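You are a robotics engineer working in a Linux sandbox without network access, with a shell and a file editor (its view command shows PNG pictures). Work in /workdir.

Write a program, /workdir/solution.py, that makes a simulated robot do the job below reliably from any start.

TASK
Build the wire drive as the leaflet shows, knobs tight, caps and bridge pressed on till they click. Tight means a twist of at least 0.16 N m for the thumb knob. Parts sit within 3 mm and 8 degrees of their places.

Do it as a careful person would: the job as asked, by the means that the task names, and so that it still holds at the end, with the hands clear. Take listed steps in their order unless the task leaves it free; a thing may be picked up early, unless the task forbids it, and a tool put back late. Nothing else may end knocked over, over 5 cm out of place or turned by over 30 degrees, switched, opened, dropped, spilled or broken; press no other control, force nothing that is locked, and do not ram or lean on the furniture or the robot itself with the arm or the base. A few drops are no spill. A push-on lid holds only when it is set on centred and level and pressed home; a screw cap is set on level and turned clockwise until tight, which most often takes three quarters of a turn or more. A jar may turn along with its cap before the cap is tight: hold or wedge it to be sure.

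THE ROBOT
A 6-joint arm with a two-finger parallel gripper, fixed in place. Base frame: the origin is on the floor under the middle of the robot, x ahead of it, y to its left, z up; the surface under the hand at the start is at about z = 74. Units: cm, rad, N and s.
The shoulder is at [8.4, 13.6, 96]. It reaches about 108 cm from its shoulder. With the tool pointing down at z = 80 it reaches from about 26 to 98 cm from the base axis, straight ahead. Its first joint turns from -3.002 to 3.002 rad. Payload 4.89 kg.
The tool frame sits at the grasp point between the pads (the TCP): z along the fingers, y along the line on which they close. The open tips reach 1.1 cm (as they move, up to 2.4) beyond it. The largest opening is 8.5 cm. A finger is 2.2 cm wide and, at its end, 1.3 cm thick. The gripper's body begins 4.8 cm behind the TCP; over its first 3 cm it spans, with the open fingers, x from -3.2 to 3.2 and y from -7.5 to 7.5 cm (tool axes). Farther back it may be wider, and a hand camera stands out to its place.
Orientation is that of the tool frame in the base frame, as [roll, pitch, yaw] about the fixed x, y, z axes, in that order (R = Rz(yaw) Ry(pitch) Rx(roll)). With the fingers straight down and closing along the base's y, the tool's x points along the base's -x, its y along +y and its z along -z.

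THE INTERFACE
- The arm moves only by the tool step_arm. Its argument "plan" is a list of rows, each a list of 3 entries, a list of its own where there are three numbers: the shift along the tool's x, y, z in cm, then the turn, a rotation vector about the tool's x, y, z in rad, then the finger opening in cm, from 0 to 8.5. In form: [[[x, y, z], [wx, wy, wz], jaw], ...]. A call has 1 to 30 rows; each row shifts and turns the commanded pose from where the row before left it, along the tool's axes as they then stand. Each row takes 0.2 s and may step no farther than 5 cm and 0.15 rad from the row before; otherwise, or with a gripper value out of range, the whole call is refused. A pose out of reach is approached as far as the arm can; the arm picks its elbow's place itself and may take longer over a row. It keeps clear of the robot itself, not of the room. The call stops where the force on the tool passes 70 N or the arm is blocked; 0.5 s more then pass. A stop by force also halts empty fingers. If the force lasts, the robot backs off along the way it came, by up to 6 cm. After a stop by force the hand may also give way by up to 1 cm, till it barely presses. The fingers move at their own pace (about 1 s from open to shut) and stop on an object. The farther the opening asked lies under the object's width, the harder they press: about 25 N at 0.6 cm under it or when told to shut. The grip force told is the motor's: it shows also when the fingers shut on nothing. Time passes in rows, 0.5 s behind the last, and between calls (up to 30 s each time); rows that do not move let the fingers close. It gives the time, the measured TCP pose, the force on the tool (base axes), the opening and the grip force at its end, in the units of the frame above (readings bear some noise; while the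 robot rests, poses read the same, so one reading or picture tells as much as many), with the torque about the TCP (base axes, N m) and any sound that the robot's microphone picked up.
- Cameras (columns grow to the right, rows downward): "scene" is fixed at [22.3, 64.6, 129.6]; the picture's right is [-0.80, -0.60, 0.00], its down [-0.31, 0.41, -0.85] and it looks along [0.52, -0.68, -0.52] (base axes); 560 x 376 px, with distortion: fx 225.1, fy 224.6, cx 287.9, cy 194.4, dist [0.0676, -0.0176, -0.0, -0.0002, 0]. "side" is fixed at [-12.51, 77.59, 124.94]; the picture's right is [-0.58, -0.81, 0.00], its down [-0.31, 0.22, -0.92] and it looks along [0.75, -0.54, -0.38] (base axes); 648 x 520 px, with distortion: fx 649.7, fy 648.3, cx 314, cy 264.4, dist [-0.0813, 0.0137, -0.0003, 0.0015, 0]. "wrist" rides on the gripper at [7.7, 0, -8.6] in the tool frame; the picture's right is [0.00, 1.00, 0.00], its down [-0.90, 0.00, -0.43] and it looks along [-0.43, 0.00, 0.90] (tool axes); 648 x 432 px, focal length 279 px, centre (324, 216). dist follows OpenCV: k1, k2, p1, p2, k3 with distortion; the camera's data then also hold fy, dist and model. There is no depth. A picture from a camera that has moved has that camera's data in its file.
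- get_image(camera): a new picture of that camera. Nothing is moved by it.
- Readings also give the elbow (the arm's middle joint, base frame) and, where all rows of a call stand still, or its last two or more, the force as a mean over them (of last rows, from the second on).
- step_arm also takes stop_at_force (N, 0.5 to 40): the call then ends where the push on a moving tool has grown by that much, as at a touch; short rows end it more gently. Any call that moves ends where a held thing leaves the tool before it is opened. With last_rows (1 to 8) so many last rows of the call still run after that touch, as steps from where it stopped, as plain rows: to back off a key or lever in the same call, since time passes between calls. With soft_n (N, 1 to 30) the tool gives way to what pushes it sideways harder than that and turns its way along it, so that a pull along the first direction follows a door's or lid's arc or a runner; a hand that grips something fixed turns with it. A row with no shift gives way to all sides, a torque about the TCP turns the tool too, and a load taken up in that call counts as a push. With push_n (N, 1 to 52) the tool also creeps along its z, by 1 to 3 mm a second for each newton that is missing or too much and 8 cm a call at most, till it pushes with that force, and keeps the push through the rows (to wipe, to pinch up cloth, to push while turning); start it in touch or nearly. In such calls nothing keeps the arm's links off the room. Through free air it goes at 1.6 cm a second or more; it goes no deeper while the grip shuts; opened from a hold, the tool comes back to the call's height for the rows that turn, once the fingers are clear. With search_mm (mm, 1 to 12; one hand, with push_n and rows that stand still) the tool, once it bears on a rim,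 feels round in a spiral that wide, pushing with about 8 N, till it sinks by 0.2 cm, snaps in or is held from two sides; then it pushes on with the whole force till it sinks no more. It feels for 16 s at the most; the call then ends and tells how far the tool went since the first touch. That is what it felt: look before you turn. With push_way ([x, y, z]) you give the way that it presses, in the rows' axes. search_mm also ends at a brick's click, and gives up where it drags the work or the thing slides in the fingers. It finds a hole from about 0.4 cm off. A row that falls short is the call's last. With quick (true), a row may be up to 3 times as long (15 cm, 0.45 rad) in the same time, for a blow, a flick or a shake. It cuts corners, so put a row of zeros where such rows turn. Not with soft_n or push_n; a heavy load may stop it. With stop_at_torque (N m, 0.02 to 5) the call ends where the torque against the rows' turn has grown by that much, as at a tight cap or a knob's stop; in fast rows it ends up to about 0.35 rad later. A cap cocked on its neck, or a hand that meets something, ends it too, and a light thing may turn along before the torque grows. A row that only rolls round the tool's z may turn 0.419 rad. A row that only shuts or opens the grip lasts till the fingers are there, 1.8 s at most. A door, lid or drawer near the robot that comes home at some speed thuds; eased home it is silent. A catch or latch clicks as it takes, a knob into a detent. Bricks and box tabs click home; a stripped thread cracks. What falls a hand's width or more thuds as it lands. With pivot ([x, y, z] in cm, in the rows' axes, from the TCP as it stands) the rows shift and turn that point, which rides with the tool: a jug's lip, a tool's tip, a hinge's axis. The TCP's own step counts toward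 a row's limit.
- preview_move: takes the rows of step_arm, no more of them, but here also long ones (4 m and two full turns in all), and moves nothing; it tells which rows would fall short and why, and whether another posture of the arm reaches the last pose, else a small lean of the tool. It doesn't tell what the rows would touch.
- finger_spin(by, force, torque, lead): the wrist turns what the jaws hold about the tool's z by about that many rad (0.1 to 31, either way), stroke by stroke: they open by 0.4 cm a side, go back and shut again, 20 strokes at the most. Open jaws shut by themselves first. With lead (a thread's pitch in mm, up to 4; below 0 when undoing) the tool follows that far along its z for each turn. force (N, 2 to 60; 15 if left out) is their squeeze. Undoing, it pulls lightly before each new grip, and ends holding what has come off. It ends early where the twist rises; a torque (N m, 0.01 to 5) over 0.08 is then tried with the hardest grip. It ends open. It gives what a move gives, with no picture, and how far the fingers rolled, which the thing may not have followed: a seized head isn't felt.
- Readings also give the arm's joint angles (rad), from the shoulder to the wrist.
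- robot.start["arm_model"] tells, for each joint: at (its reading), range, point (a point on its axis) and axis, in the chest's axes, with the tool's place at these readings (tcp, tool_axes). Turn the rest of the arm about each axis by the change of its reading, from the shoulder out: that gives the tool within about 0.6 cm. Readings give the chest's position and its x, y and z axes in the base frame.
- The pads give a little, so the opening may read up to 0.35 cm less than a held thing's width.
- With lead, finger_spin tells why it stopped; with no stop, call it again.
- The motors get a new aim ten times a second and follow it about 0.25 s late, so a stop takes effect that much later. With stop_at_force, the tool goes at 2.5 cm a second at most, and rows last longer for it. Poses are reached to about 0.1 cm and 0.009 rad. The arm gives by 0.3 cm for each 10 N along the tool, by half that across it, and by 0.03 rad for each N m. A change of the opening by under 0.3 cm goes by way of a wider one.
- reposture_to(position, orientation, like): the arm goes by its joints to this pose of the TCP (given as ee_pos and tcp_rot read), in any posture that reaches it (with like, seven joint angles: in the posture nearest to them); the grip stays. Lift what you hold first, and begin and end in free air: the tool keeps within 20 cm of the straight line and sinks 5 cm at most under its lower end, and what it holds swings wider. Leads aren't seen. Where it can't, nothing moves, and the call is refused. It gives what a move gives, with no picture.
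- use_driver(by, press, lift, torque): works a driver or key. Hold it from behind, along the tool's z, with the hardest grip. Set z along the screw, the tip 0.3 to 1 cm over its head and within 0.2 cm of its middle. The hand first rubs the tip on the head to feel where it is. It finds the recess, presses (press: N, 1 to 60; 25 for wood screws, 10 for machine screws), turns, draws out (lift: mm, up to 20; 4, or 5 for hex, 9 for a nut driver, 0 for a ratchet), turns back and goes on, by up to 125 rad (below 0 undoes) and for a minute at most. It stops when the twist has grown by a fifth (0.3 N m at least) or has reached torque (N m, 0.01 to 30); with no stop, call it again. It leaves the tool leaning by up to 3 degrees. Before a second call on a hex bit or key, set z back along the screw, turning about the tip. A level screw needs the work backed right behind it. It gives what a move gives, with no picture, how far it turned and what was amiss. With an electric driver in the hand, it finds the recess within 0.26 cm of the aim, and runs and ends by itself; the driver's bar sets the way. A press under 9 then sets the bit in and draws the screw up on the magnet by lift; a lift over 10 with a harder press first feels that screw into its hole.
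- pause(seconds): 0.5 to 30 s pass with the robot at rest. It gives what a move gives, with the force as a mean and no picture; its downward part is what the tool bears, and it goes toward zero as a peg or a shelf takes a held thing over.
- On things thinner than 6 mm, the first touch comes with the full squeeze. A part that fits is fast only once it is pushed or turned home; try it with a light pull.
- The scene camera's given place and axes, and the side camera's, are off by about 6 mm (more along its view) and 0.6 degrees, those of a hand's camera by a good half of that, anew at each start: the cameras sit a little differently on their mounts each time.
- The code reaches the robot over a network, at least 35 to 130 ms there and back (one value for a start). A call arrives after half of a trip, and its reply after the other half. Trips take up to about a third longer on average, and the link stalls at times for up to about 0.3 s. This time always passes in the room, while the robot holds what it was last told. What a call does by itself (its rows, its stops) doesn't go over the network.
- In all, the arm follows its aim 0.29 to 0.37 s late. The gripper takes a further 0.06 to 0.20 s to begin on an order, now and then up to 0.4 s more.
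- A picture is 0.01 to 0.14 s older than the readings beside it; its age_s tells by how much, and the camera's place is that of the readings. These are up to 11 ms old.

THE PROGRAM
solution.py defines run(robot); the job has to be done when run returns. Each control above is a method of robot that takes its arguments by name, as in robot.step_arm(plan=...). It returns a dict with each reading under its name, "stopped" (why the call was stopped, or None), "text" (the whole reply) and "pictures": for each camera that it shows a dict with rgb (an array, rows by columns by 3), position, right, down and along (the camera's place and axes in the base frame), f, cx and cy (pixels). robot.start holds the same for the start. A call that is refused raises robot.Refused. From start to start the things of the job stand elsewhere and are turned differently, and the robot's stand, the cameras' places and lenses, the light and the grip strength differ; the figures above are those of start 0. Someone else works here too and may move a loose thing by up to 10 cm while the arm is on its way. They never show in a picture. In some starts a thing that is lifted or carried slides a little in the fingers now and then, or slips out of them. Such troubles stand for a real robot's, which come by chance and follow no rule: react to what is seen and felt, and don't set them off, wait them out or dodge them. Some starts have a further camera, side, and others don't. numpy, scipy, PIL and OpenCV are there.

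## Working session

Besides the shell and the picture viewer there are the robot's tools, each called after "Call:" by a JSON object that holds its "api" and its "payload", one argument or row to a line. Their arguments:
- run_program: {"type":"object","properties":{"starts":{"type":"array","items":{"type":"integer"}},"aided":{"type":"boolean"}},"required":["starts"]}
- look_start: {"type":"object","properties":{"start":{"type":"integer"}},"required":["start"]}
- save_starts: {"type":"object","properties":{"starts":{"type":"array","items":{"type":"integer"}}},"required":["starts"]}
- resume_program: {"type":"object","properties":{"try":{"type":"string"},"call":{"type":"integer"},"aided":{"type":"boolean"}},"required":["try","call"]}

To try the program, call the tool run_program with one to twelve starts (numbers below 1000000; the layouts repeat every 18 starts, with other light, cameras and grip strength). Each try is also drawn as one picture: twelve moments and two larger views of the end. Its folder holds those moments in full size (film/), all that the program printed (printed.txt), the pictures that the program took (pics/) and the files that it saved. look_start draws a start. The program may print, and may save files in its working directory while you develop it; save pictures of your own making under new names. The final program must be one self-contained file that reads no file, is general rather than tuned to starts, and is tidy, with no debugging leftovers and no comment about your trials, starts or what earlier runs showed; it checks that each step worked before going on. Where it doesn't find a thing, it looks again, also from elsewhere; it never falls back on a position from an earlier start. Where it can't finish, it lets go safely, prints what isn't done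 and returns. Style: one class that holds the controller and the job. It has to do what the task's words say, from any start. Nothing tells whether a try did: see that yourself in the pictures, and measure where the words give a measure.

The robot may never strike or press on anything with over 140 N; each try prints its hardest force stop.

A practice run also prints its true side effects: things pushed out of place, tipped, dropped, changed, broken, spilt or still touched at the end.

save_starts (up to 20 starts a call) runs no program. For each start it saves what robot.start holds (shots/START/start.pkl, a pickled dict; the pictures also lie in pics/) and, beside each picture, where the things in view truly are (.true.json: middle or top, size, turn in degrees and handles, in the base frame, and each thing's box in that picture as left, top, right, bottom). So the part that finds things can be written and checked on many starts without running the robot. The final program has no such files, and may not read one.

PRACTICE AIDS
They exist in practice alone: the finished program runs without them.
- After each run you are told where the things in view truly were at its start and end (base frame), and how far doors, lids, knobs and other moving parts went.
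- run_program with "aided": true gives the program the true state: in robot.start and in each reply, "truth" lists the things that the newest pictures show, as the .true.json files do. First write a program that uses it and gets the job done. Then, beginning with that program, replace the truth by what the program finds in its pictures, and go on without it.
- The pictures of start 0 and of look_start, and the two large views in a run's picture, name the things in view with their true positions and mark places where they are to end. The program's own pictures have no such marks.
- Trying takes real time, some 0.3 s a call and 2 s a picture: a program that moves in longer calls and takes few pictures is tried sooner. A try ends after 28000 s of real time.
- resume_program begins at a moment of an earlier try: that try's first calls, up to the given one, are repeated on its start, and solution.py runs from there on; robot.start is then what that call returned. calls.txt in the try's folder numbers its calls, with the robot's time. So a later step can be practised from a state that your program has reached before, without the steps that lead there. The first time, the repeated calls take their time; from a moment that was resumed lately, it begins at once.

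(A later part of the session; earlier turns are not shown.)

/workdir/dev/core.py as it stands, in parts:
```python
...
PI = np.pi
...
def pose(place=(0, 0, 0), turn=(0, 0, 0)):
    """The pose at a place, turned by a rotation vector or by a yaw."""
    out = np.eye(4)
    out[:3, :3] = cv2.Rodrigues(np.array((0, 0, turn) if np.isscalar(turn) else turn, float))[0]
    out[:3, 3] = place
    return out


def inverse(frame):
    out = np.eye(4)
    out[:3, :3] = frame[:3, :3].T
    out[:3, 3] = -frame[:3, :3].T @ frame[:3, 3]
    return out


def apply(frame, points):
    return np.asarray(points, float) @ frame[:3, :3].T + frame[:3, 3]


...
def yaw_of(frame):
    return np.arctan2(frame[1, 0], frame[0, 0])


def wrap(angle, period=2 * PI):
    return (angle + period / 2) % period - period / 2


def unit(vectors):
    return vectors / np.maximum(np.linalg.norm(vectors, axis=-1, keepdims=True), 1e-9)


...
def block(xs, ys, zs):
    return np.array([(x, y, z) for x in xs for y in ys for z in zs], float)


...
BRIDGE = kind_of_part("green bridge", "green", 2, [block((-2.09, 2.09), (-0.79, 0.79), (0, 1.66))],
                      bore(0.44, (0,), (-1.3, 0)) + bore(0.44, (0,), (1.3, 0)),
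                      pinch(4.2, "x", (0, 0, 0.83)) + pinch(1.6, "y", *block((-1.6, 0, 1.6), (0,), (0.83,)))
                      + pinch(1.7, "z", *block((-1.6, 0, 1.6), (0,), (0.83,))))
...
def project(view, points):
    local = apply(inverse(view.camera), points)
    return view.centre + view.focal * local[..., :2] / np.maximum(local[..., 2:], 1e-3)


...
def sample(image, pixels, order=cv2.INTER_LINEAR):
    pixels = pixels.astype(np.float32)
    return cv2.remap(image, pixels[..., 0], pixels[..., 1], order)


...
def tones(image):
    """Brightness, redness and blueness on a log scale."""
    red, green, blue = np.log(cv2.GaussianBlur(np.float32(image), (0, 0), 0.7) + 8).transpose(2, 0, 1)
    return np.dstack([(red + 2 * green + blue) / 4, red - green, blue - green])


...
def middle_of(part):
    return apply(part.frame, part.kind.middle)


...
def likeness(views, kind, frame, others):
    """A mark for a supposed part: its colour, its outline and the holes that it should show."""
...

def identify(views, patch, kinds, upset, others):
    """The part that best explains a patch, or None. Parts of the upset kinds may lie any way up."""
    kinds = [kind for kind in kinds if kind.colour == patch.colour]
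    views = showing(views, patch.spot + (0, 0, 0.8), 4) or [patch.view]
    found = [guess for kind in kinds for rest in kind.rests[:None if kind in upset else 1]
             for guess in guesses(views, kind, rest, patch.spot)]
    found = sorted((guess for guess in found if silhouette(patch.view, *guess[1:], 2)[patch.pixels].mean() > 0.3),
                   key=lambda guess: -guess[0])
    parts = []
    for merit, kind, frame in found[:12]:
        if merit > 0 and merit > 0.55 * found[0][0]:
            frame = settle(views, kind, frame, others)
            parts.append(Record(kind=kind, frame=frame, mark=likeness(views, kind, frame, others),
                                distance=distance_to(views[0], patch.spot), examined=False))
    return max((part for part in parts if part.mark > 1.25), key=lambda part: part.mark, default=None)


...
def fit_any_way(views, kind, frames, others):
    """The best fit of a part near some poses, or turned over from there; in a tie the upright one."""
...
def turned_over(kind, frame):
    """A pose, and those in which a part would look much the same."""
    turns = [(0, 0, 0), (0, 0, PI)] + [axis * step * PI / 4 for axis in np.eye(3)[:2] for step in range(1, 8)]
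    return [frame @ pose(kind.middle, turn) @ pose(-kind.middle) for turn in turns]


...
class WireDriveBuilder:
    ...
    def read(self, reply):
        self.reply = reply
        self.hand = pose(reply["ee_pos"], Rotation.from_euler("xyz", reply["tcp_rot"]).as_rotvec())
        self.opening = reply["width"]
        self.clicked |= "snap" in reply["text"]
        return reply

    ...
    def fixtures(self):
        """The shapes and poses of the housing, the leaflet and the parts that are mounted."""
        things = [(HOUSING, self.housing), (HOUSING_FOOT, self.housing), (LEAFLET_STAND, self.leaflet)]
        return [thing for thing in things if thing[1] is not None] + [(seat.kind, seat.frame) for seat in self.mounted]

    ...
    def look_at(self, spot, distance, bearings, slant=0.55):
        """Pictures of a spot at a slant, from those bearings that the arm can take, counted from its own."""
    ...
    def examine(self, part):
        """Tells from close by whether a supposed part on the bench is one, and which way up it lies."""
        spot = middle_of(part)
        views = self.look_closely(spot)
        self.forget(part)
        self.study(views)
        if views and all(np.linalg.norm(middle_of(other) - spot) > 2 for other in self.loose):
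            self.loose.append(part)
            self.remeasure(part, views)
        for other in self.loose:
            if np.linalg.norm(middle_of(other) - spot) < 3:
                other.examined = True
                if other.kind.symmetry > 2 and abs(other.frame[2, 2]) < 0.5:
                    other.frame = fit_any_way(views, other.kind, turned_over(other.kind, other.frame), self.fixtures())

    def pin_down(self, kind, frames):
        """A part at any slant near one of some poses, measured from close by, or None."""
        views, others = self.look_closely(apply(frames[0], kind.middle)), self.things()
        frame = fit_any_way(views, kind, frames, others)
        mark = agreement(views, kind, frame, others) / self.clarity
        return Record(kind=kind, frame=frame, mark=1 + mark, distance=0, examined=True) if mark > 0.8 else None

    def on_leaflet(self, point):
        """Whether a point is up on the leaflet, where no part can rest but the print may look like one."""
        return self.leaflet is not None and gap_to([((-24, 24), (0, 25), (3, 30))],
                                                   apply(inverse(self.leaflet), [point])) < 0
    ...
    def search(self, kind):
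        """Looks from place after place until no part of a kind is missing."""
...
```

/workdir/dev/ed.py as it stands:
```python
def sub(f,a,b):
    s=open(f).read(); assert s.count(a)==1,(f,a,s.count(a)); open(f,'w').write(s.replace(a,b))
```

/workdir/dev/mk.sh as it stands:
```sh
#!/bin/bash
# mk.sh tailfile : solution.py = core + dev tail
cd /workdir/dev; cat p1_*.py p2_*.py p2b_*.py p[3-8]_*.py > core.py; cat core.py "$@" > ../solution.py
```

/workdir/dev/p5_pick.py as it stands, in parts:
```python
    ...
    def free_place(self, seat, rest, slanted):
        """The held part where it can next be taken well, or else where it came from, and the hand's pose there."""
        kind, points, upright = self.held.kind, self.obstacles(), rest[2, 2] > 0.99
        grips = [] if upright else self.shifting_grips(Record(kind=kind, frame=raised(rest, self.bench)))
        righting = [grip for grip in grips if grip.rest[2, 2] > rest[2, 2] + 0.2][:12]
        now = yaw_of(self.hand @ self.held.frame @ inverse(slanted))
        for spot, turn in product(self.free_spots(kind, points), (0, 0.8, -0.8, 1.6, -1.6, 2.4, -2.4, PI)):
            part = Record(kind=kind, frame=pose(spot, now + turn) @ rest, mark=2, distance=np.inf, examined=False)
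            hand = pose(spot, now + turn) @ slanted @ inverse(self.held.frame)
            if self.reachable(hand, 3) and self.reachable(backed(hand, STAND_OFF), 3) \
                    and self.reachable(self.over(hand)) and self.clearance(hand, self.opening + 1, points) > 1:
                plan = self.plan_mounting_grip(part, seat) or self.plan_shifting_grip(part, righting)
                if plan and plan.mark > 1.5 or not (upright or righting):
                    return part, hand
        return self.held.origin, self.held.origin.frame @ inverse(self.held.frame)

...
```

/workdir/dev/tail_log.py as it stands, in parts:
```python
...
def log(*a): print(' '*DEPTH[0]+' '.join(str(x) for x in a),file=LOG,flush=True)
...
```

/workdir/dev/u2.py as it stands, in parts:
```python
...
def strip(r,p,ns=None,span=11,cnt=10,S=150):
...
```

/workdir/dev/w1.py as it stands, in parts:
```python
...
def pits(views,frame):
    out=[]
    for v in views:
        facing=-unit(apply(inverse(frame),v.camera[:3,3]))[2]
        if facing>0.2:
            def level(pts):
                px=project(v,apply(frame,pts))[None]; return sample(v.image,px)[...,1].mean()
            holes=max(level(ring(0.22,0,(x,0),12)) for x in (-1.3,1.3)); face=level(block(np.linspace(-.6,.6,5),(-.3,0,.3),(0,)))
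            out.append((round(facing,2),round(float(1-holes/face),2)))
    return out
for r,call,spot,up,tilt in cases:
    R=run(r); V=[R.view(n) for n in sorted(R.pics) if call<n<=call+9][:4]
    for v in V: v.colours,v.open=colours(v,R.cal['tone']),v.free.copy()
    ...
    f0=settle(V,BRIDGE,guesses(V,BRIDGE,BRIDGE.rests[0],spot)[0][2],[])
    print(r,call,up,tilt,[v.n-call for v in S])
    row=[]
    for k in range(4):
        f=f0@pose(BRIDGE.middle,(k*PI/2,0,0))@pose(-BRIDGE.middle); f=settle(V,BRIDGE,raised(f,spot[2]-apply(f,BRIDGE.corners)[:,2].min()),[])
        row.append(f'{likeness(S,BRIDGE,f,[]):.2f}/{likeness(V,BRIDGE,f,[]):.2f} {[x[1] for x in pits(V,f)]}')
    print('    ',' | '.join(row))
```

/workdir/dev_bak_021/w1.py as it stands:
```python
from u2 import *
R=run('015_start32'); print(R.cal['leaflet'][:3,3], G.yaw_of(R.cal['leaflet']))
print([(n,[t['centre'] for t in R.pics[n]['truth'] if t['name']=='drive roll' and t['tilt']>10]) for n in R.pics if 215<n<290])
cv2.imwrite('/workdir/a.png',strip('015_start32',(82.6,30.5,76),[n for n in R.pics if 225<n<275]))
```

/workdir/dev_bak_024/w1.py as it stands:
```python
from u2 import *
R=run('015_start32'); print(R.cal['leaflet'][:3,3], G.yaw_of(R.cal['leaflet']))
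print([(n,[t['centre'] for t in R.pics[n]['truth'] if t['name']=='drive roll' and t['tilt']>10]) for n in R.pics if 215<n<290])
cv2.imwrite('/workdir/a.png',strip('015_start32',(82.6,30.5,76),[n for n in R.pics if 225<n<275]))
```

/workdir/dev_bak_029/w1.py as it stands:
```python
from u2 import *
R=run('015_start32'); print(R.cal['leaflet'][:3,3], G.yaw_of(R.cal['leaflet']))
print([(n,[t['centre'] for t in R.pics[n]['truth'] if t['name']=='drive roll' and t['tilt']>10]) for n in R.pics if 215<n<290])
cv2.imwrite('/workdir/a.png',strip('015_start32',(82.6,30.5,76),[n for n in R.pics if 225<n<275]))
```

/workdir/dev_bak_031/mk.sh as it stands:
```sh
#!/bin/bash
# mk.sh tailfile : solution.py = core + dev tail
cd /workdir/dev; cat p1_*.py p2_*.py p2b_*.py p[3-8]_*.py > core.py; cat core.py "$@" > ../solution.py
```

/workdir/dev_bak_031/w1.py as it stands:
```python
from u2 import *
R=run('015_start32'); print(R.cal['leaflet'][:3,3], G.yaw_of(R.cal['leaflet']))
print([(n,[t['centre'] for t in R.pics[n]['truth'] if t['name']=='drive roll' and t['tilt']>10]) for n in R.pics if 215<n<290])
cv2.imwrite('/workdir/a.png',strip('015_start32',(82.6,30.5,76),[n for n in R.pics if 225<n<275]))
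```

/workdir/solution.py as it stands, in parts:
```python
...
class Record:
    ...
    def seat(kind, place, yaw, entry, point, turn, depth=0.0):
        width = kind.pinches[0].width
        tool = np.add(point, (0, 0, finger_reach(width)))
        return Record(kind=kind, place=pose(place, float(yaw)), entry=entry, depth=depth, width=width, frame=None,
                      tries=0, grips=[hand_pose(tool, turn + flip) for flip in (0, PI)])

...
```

```bash
cd /workdir/dev; sed -i 's/    R=run(r); V=\[R.view(n) for n in sorted(R.pics) if call<n<=call+9\]\[:4\]/    R=run(r)\n    if len(R.files)<len(R.pics): continue\n    V=[R.view(n) for n in sorted(R.pics) if call<n<=call+9][:4]/' w1.py; python w1.py 2>&1 | cut -c1-170
```

```text
019_start64 306 1.0 tilt0') [9, 7, 5]
     1.82/1.83 [] | 1.77/1.68 [0.02] | 1.46/1.47 [-0.02, -0.02, -0.12, -0.05] | 1.64/1.66 [-0.07]
020_start68 249 1.0 tilt0') [9, 3, 7]
     1.84/1.82 [] | 1.74/1.73 [-0.0] | 1.47/1.46 [-0.03, -0.02, 0.01, -0.02] | 1.80/1.62 [-0.05]
020_start69 249 1.0 tilt0') [7, 3, 9]
     1.89/1.88 [] | 1.68/1.64 [-0.0, -0.02, -0.02] | 1.53/1.52 [-0.08, -0.02, -0.05, -0.01] | 1.75/1.74 []
020_start69 274 0.0 tilt0') [9, 7, 5]
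     1.94/1.91 [] | 1.79/1.71 [-0.01] | 1.54/1.52 [-0.06, -0.02, -0.05, -0.0] | 1.96/1.95 []
020_start69 294 1.0 tilt90' [8, 6, 4]
     1.89/1.87 [] | 1.83/1.82 [0.02] | 1.60/1.59 [-0.08, -0.03, -0.06, -0.13] | 1.62/1.66 [-0.03, -0.04]
024_start128 305 1.0 ] [9, 5, 7]
     1.88/1.87 [] | 1.88/1.80 [-0.04] | 1.50/1.50 [-0.05, 0.0, -0.03, -0.03] | 1.76/1.79 [-0.07]
035_start159 379 0.0 ] [7, 3, 9]
     1.72/1.73 [] | 1.81/1.84 [0.29, 0.15] | 1.46/1.47 [-0.15, -0.14, -0.0, -0.02] | 1.67/1.69 []
035_start159 399 1.0 ] [8, 6, 4]
     1.78/1.79 [] | 1.75/1.83 [0.11] | 1.49/1.50 [0.06, -0.02, -0.03, -0.02] | 1.57/1.63 [-0.02, -0.11]
035_start159 464 1.0 ] [9, 3, 7]
     1.82/1.77 [] | 1.79/1.81 [-0.1] | 1.51/1.48 [-0.2, -0.0, -0.16, -0.17] | 1.72/1.74 []
035_start159 520 0.0 ] [9, 7, 5]
     1.74/1.77 [] | 1.81/1.84 [-0.16] | 1.47/1.49 [-0.2, -0.01, -0.25, -0.16] | 1.74/1.75 []
035_start159 540 0.0 ] [8, 6, 4]
     1.78/1.77 [] | 1.84/1.68 [0.35] | 1.48/1.48 [0.01, -0.02, -0.16, -0.11] | 1.56/1.59 [-0.0, -0.07]
035_start159 561 1.0 ] [8, 4, 2]
     1.73/1.70 [] | 1.57/1.56 [0.0] | 1.42/1.40 [-0.18, -0.09, -0.08, -0.06] | 1.56/1.51 [-0.06, -0.13]
035_start160 323 1.0 ] [9, 5, 3]
     1.87/1.85 [] | 1.62/1.68 [-0.06, -0.02] | 1.50/1.49 [-0.05, -0.06, -0.03, -0.01] | 1.76/1.70 []
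```

```bash
cd /workdir/dev; python - <<'E'
s=open('w1.py').read()
a=s.index('            def level'); b=s.index('    return out')
s=s[:a]+'''            def rough(x):
                px=project(v,apply(frame,block(x+np.linspace(-.5,.5,9),np.linspace(-.4,.4,7),(0,))))[None]
                g=np.log(sample(v.image,px)[...,1]+8.0).ravel(); return np.percentile(g,90)-np.percentile(g,10)
            out.append((0,f'{facing:.1f}:{min(rough(-1.3),rough(1.3)):.2f}-{rough(0):.2f}'))
'''+s[b:]
s=s.replace("f'{likeness(S,BRIDGE,f,[]):.2f}/{likeness(V,BRIDGE,f,[]):.2f} {[x[1] for x in pits(V,f)]}'","' '.join(x[1] for x in pits(V,f)[:2])").replace("    print(r,call,up,tilt,[v.n-call for v in S])\n","").replace("print('    ',","print(r[-3:],call,up,tilt,")
open('w1.py','w').write(s)
E
python w1.py 2>&1 | cut -c1-170
```

```text
t64 306 1.0 tilt0')  | 0.5:0.23-0.26 | 0.9:0.07-0.06 0.9:0.01-0.03 | 0.3:0.32-0.29
t68 249 1.0 tilt0')  | 0.5:0.23-0.26 | 0.9:0.02-0.05 0.9:0.01-0.01 | 0.3:0.16-0.16
t69 249 1.0 tilt0')  | 0.4:0.19-0.29 0.3:0.15-0.22 | 0.8:0.04-0.05 0.6:0.02-0.02 | 
t69 274 0.0 tilt0')  | 0.5:0.27-0.28 | 0.8:0.05-0.08 0.8:0.02-0.01 | 
t69 294 1.0 tilt90'  | 0.2:0.31-0.22 | 0.8:0.05-0.08 0.8:0.05-0.06 | 0.5:0.15-0.14 0.5:0.13-0.13
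128 305 1.0 ]  | 0.5:0.25-0.38 | 0.9:0.02-0.04 0.9:0.02-0.02 | 0.2:0.33-0.31
159 379 0.0 ]  | 0.4:0.39-0.11 0.3:0.25-0.11 | 0.9:0.12-0.17 0.8:0.09-0.12 | 
159 399 1.0 ]  | 0.4:0.34-0.12 | 0.8:0.17-0.13 0.9:0.07-0.06 | 0.4:0.24-0.26 0.3:0.25-0.30
159 464 1.0 ]  | 0.4:0.43-0.18 | 0.9:0.10-0.17 0.9:0.09-0.12 | 
159 520 0.0 ]  | 0.4:0.43-0.26 | 0.9:0.12-0.21 0.8:0.09-0.07 | 
159 540 0.0 ]  | 0.5:0.32-0.22 | 0.9:0.06-0.06 0.9:0.11-0.09 | 0.3:0.24-0.23 0.2:0.20-0.18
159 561 1.0 ]  | 0.5:0.21-0.20 | 0.8:0.08-0.18 0.9:0.02-0.09 | 0.2:0.22-0.28 0.3:0.34-0.34
160 323 1.0 ]  | 0.4:0.12-0.18 0.4:0.14-0.18 | 0.9:0.03-0.04 0.9:0.03-0.05 | 
```

```bash
cd /workdir/dev; python - <<'E'
s=open('w1.py').read()
a=s.index('            def rough'); b=s.index('    return out')
s=s[:a]+'''            g=np.log(sample(tones(v.image)[...,0],project(v,apply(frame,block((-1.3,0,1.3),(0,),(0,))[:,None]+block(*[np.linspace(-.45,.45,9)]*2,(0,)))))*1.0); g=np.exp(g)
            out.append((0,f'{facing:.1f}:{(g[::2]-g[1]).std(1).min():.3f}'))
'''+s[b:]
open('w1.py','w').write(s)
E
python w1.py 2>&1 | cut -c1-170
```

```text
t64 306 1.0 tilt0')  | 0.5:0.037 | 0.9:0.009 0.9:0.005 | 0.3:0.039
t68 249 1.0 tilt0')  | 0.5:0.023 | 0.9:0.018 0.9:0.003 | 0.3:0.031
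t69 249 1.0 tilt0')  | 0.4:0.051 0.3:0.026 | 0.8:0.023 0.6:0.006 | 
t69 274 0.0 tilt0')  | 0.5:0.033 | 0.8:0.013 0.8:0.005 | 
t69 294 1.0 tilt90'  | 0.2:0.138 | 0.8:0.035 0.8:0.012 | 0.5:0.020 0.5:0.014
128 305 1.0 ]  | 0.5:0.030 | 0.9:0.006 0.9:0.006 | 0.2:0.038
159 379 0.0 ]  | 0.4:0.171 0.3:0.092 | 0.9:0.032 0.8:0.023 | 
159 399 1.0 ]  | 0.4:0.139 | 0.8:0.040 0.9:0.011 | 0.4:0.017 0.3:0.024
159 464 1.0 ]  | 0.4:0.185 | 0.9:0.037 0.9:0.011 | 
159 520 0.0 ]  | 0.4:0.222 | 0.9:0.044 0.8:0.012 | 
159 540 0.0 ]  | 0.5:0.135 | 0.9:0.013 0.9:0.008 | 0.3:0.019 0.2:0.036
159 561 1.0 ]  | 0.5:0.020 | 0.8:0.044 0.9:0.014 | 0.2:0.082 0.3:0.032
160 323 1.0 ]  | 0.4:0.043 0.4:0.029 | 0.9:0.011 0.9:0.020 | 
```

```bash
cd /workdir/dev; cat > e.py <<'E'
from ed import sub
sub('p2_find.py','''def identify(views, patch''','''def hole_contrast(views, bridge):
    """How much the places of the bridge's two holes differ from the face between them, if a picture shows them."""
    steps, marks = np.linspace(-0.45, 0.45, 9), [0.0]
    squares = apply(bridge, block((-1.3, 0, 1.3), (0,), (0,))[:, None] + block(steps, steps, (0,)))
    for view in views:
        pixels, facing = project(view, squares), -unit(apply(inverse(bridge), view.camera[:3, 3]))[2]
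        if facing > 0.3 and sample(view.free, pixels, cv2.INTER_NEAREST).all():
            light = sample(tones(view.image)[..., 0], pixels)
            marks.append((light[::2] - light[1]).std(1).min())
    return max(marks)


def identify(views, patch''')
sub('p4_look.py','''                    other.frame = fit_any_way(views, other.kind, turned_over(other.kind, other.frame), self.fixtures())
''','''                    other.frame = fit_any_way(views, other.kind, turned_over(other.kind, other.frame), self.fixtures())
                if other.kind is BRIDGE and abs(other.frame[2, 0]) < 0.1:
                    self.look_for_holes(other)

    def look_for_holes(self, bridge):
        """The bridge is almost square across, so only its holes tell which way up it lies. Upright it shows none."""
        x, y, _ = middle_of(bridge) - self.arm.base
        bearings = yaw_of(bridge.frame) - np.arctan2(y, x) + np.array([-0.4, 0.4, PI - 0.4, PI + 0.4])
        views = self.look_at(middle_of(bridge), 21, np.sort(wrap(bearings)), slant=0.7)
        frames = [bridge.frame @ pose(BRIDGE.middle, (step * PI / 2, 0, 0)) @ pose(-BRIDGE.middle) for step in range(4)]
        bridge.frame = max(frames, key=lambda frame: hole_contrast(views, frame) + 0.08 * (frame[2, 2] > 0.9))
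''')
E
python e.py; sed -i 's/^ORDER=.*/ORDER=[9]*7/' tail_tumble.py; cat > tail_x1.py <<'E'
_hc=hole_contrast
def hole_contrast(v,f):
    r=_hc(v,f); log('  HC',len(v),f[2,:3].round(),round(float(r),3)); return r
E
bash mk.sh tail_log.py tail_tumble.py tail_x1.py; awk 'length>120{print FILENAME": "FNR": "length}' core.py
```

```text
(no output)
```

Call:
{"api": "run_program", "payload": {
  "starts": [15,6],
  "aided": true
}}

```text
start 15: the program ran to its end; ended at 1589 s after 709 calls; force stops 0; side effects: none; picture: runs/036_start15/film.png
truly, at the start (base frame, cm): inlet guide middle [84.7, 30.2, 75.3], turned -70.0 degrees; middle guide middle [78.4, 3.8, 75.3], turned -42.0 degrees; outlet guide middle [78.7, -13.9, 75.3], turned 11.0 degrees; drive roll middle [70.5, 58.1, 74.6], turned -79.0 degrees; left red arm middle [88.3, 41.7, 75.7], turned 107.0 degrees; pressure roll middle [79.7, 40.7, 74.6], turned -175.0 degrees; tensioner middle [59.7, 40.0, 74.9], turned 154.0 degrees; drive roll middle [86.4, -2.0, 74.6], turned -108.0 degrees; right red arm middle [51.9, 9.6, 75.7], turned -129.0 degrees; pressure roll middle [63.4, 15.9, 74.6], turned 110.0 degrees; tensioner middle [67.1, -19.0, 74.9], turned -89.0 degrees; thumb knob middle [62.8, 65.7, 75.0], turned 142.0 degrees; yellow cap middle [67.4, 73.0, 74.6], turned -16.0 degrees; thumb knob middle [51.4, -4.9, 75.0], turned 22.0 degrees; yellow cap middle [78.9, 10.4, 74.6], turned 99.0 degrees; green bridge middle [81.0, 65.0, 74.8], turned 100.0 degrees
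truly, at the end (base frame, cm): inlet guide middle [84.7, 30.2, 75.3], turned -70.0 degrees; middle guide middle [78.4, 3.8, 75.3], turned -42.0 degrees; outlet guide middle [78.7, -13.9, 75.3], turned 11.0 degrees; drive roll middle [70.5, 58.1, 74.6], turned -79.0 degrees; left red arm middle [88.3, 41.7, 75.7], turned 107.0 degrees; pressure roll middle [79.7, 40.7, 74.6], turned -175.0 degrees; tensioner middle [59.7, 40.0, 74.9], turned 154.0 degrees; drive roll middle [86.4, -2.0, 74.6], turned -108.0 degrees; right red arm middle [51.9, 9.6, 75.7], turned -129.0 degrees; pressure roll middle [63.4, 15.9, 74.6], turned 110.0 degrees; tensioner middle [67.1, -19.0, 74.9], turned -89.0 degrees; thumb knob middle [62.8, 65.7, 75.0], turned 142.0 degrees; yellow cap middle [67.4, 73.0, 74.6], turned -16.0 degrees; thumb knob middle [51.4, -4.9, 75.0], turned 22.0 degrees; green bridge middle [70.0, 47.9, 74.8], turned 32.0 degrees

start 6: the program ran to its end; ended at 1529 s after 657 calls; force stops 0; side effects: none; picture: runs/036_start6/film.png
truly, at the start (base frame, cm): inlet guide middle [65.2, 27.6, 75.3], turned -122.0 degrees; middle guide middle [82.6, 7.9, 75.3], turned 151.0 degrees; outlet guide middle [69.3, -27.5, 75.3], turned 26.0 degrees; drive roll middle [73.8, 30.3, 74.6], turned -74.0 degrees; left red arm middle [54.5, 22.7, 75.7], turned -153.0 degrees; pressure roll middle [60.2, 46.3, 74.6], turned 97.0 degrees; tensioner middle [76.6, 39.8, 74.9], turned -106.0 degrees; drive roll middle [87.0, -23.7, 74.6], turned -126.0 degrees; right red arm middle [58.7, -3.5, 75.7], turned 91.0 degrees; pressure roll middle [66.7, -14.1, 74.6], turned 97.0 degrees; tensioner middle [50.4, -39.5, 74.9], turned 2.0 degrees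; thumb knob middle [59.7, 52.2, 75.0], turned 156.0 degrees; yellow cap middle [72.6, 24.7, 74.6], turned 71.0 degrees; thumb knob middle [57.5, -31.2, 75.0], turned 96.0 degrees; yellow cap middle [73.8, -21.2, 74.6], turned -150.0 degrees; green bridge middle [53.3, 5.3, 74.8], turned 5.0 degrees
truly, at the end (base frame, cm): inlet guide middle [65.2, 27.6, 75.3], turned -122.0 degrees; middle guide middle [82.6, 7.9, 75.3], turned 151.0 degrees; outlet guide middle [69.3, -27.5, 75.3], turned 26.0 degrees; drive roll middle [73.8, 30.3, 74.6], turned -74.0 degrees; left red arm middle [54.4, 22.8, 75.7], turned -152.0 degrees; pressure roll middle [60.2, 46.3, 74.6], turned 97.0 degrees; tensioner middle [76.6, 39.8, 74.9], turned -106.0 degrees; drive roll middle [87.0, -23.7, 74.6], turned -126.0 degrees; right red arm middle [58.7, -3.5, 75.7], turned 91.0 degrees; pressure roll middle [66.7, -14.1, 74.6], turned 97.0 degrees; tensioner middle [50.4, -39.5, 74.9], turned 2.0 degrees; thumb knob middle [59.7, 52.2, 75.0], turned 156.0 degrees; yellow cap middle [72.6, 24.7, 74.6], turned 71.0 degrees; thumb knob middle [57.5, -31.2, 75.0], turned 96.0 degrees; yellow cap middle [73.8, -21.2, 74.6], turned -150.0 degrees; green bridge middle [54.0, 7.9, 74.8], turned -111.0 degrees
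```

```bash
cd /workdir; python - <<'E'
import re
for s in (15,6):
    hc=[]; out=[]
    for l in open(f'runs/036_start{s}/log.txt'):
        l=l.strip()
        if l.startswith('HC'): hc.append(l.split()[-1]); n=l.split()[1]
        elif l.startswith('examined'):
            m=re.search(r'up(\S+).*tilt(\d+)',l); out.append(f"[{m and m[1]}/{m and m[2]} v{n if hc else 0} {' '.join(hc)}]"); hc=[]
        elif l.startswith(('RESULT','!!')): out.append(l[:60]+'\n')
    print(s,' '.join(out))
E
```

```text
15 [1.0/0 v4 0.0 0.036 0.005 0.029] RESULT TRUE[-0.03 -0.01 -0.05] yaw-0 tilt0
 [0.0/90 v4 0.243 0.015 0.0 0.0] [0.0/90 v4 0.266 0.014 0.0 0.0] [1.0/0 v4 0.044 0.007 0.06 0.0] RESULT TRUE[ 0.01  0.02 -0.08] yaw1 tilt0
 [1.0/90 v4 0.0 0.013 0.022 0.0] RESULT TRUE[-0.01 -0.02 -0.11] yaw-0 tilt90
 [-1.0/180 v4 0.679 0.099 0.0 0.114] [0.0/90 v0 ] [0.0/90 v4 0.136 0.0 0.018 0.017] [1.0/0 v3 0.045 0.007 0.029 0.0] RESULT TRUE[ 0.04 -0.02 -0.14] yaw1 tilt0
 [0.0/90 v0 ] [0.0/90 v0 ] [-0.0/90 v4 0.0 0.019 0.013 0.225] [1.0/0 v4 0.0 0.055 0.006 0.038] RESULT TRUE[ 0.03 -0.02 -0.01] yaw0 tilt0
 [0.0/90 v4 0.0 0.158 0.016 0.0] [0.0/90 v4 0.207 0.0 0.02 0.016] [1.0/0 v4 0.0 0.049 0.009 0.061] RESULT TRUE[ 0.02 -0.02 -0.05] yaw0 tilt0
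 [0.0/90 v4 0.0 0.194 0.019 0.021] [1.0/0 v4 0.0 0.057 0.009 0.038] RESULT TRUE[ 0.02 -0.03 -0.08] yaw-0 tilt0

6 [0.0/90 v4 0.168 0.022 0.028 0.0] [1.0/0 v4 0.039 0.009 0.052 0.0] RESULT TRUE[ 0.08  0.01 -0.09] yaw0 tilt0
 [0.0/90 v4 0.278 0.0 0.019 0.012] [1.0/0 v4 0.0 0.041 0.009 0.042] RESULT TRUE[ 0.06  0.03 -0.13] yaw-1 tilt0
 [0.0/90 v4 0.0 0.223 0.027 0.03] [1.0/0 v4 0.0 0.059 0.011 0.047] RESULT TRUE[ 0.02  0.05 -0.09] yaw0 tilt0
 [-1.0/180 v4 0.777 0.097 0.0 0.104] [0.0/90 v0 ] [1.0/0 v4 0.0 0.044 0.012 0.045] RESULT TRUE[ 0.04 -0.01 -0.11] yaw0 tilt0
 [0.0/90 v4 0.16 0.0 0.022 0.038] [0.0/90 v4 0.215 0.021 0.015 0.0] [1.0/0 v4 0.0 0.043 0.015 0.06] RESULT TRUE[ 0.02 -0.06 -0.1 ] yaw0 tilt0
 [-1.0/180 v4 0.81 0.107 0.0 0.096] [0.0/90 v0 ] [1.0/0 v4 0.062 0.0 0.055 0.008] RESULT TRUE[ 0.01 -0.01 -0.18] yaw-0 tilt0
 [0.0/90 v4 0.243 0.0 0.022 0.012] [1.0/0 v4 0.059 0.0 0.072 0.009] RESULT TRUE[ 0.   -0.06 -0.19] yaw-0 tilt0
```

```bash
cd /workdir/dev; cat > e.py <<'E'
from ed import sub
sub('p5_pick.py','''        """The held part where it can next be taken well, or else where it came from, and the hand's pose there."""
''','''        """The held part where it can next be taken well, or else where it came from, and the hand's pose there.

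        Each new try at a step puts it down turned further, so that it shows other sides.
        """
''')
sub('p5_pick.py','''        now = yaw_of(self.hand @ self.held.frame @ inverse(slanted))
''','''        yaw = yaw_of(self.hand @ self.held.frame @ inverse(slanted)) + (seat.tries - 1) * PI / 2
''')
sub('p5_pick.py','frame=pose(spot, now + turn) @ rest','frame=pose(spot, yaw + turn) @ rest')
sub('p5_pick.py','hand = pose(spot, now + turn) @ slanted','hand = pose(spot, yaw + turn) @ slanted')
E
python e.py; bash mk.sh /dev/null; cd ..; cp -r dev dev_bak_036; awk 'length>120{print FILENAME": "FNR": "length}' solution.py; grep -n 'open(\|pickle\|truth\|print(' solution.py; tail -22 solution.py; python -B -c "import solution"; md5sum solution.py
```

```text
1815:            print(trouble)
1829:        print("Not mounted: " + ", ".join(left) if left else "The wire drive is built.")
        try:
            step(*arguments)
        except (Trouble, self.robot.Refused, ValueError, IndexError) as trouble:
            print(trouble)
            return False
        return True

    def build(self):
        """Works through the leaflet, repeats a step that fails, lifts the hand clear and tells what is not done."""
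        surveyed = any(self.attempt(self.survey) for _ in range(2))
        while surveyed and self.open_seats() and self.open_seats()[0].tries < 8:
            seat = self.open_seats()[0]
            seat.tries += 1
            if not self.attempt(self.mount_part, seat):
                self.attempt(self.recover, seat)
        self.attempt(self.move, raised(self.over(self.aim), 6))
        left = [seat.kind.name for seat in self.open_seats()]
        print("Not mounted: " + ", ".join(left) if left else "The wire drive is built.")


def run(robot):
    WireDriveBuilder(robot).build()
784979f4bb454804c18ae3897c3d9bf2  solution.py
```

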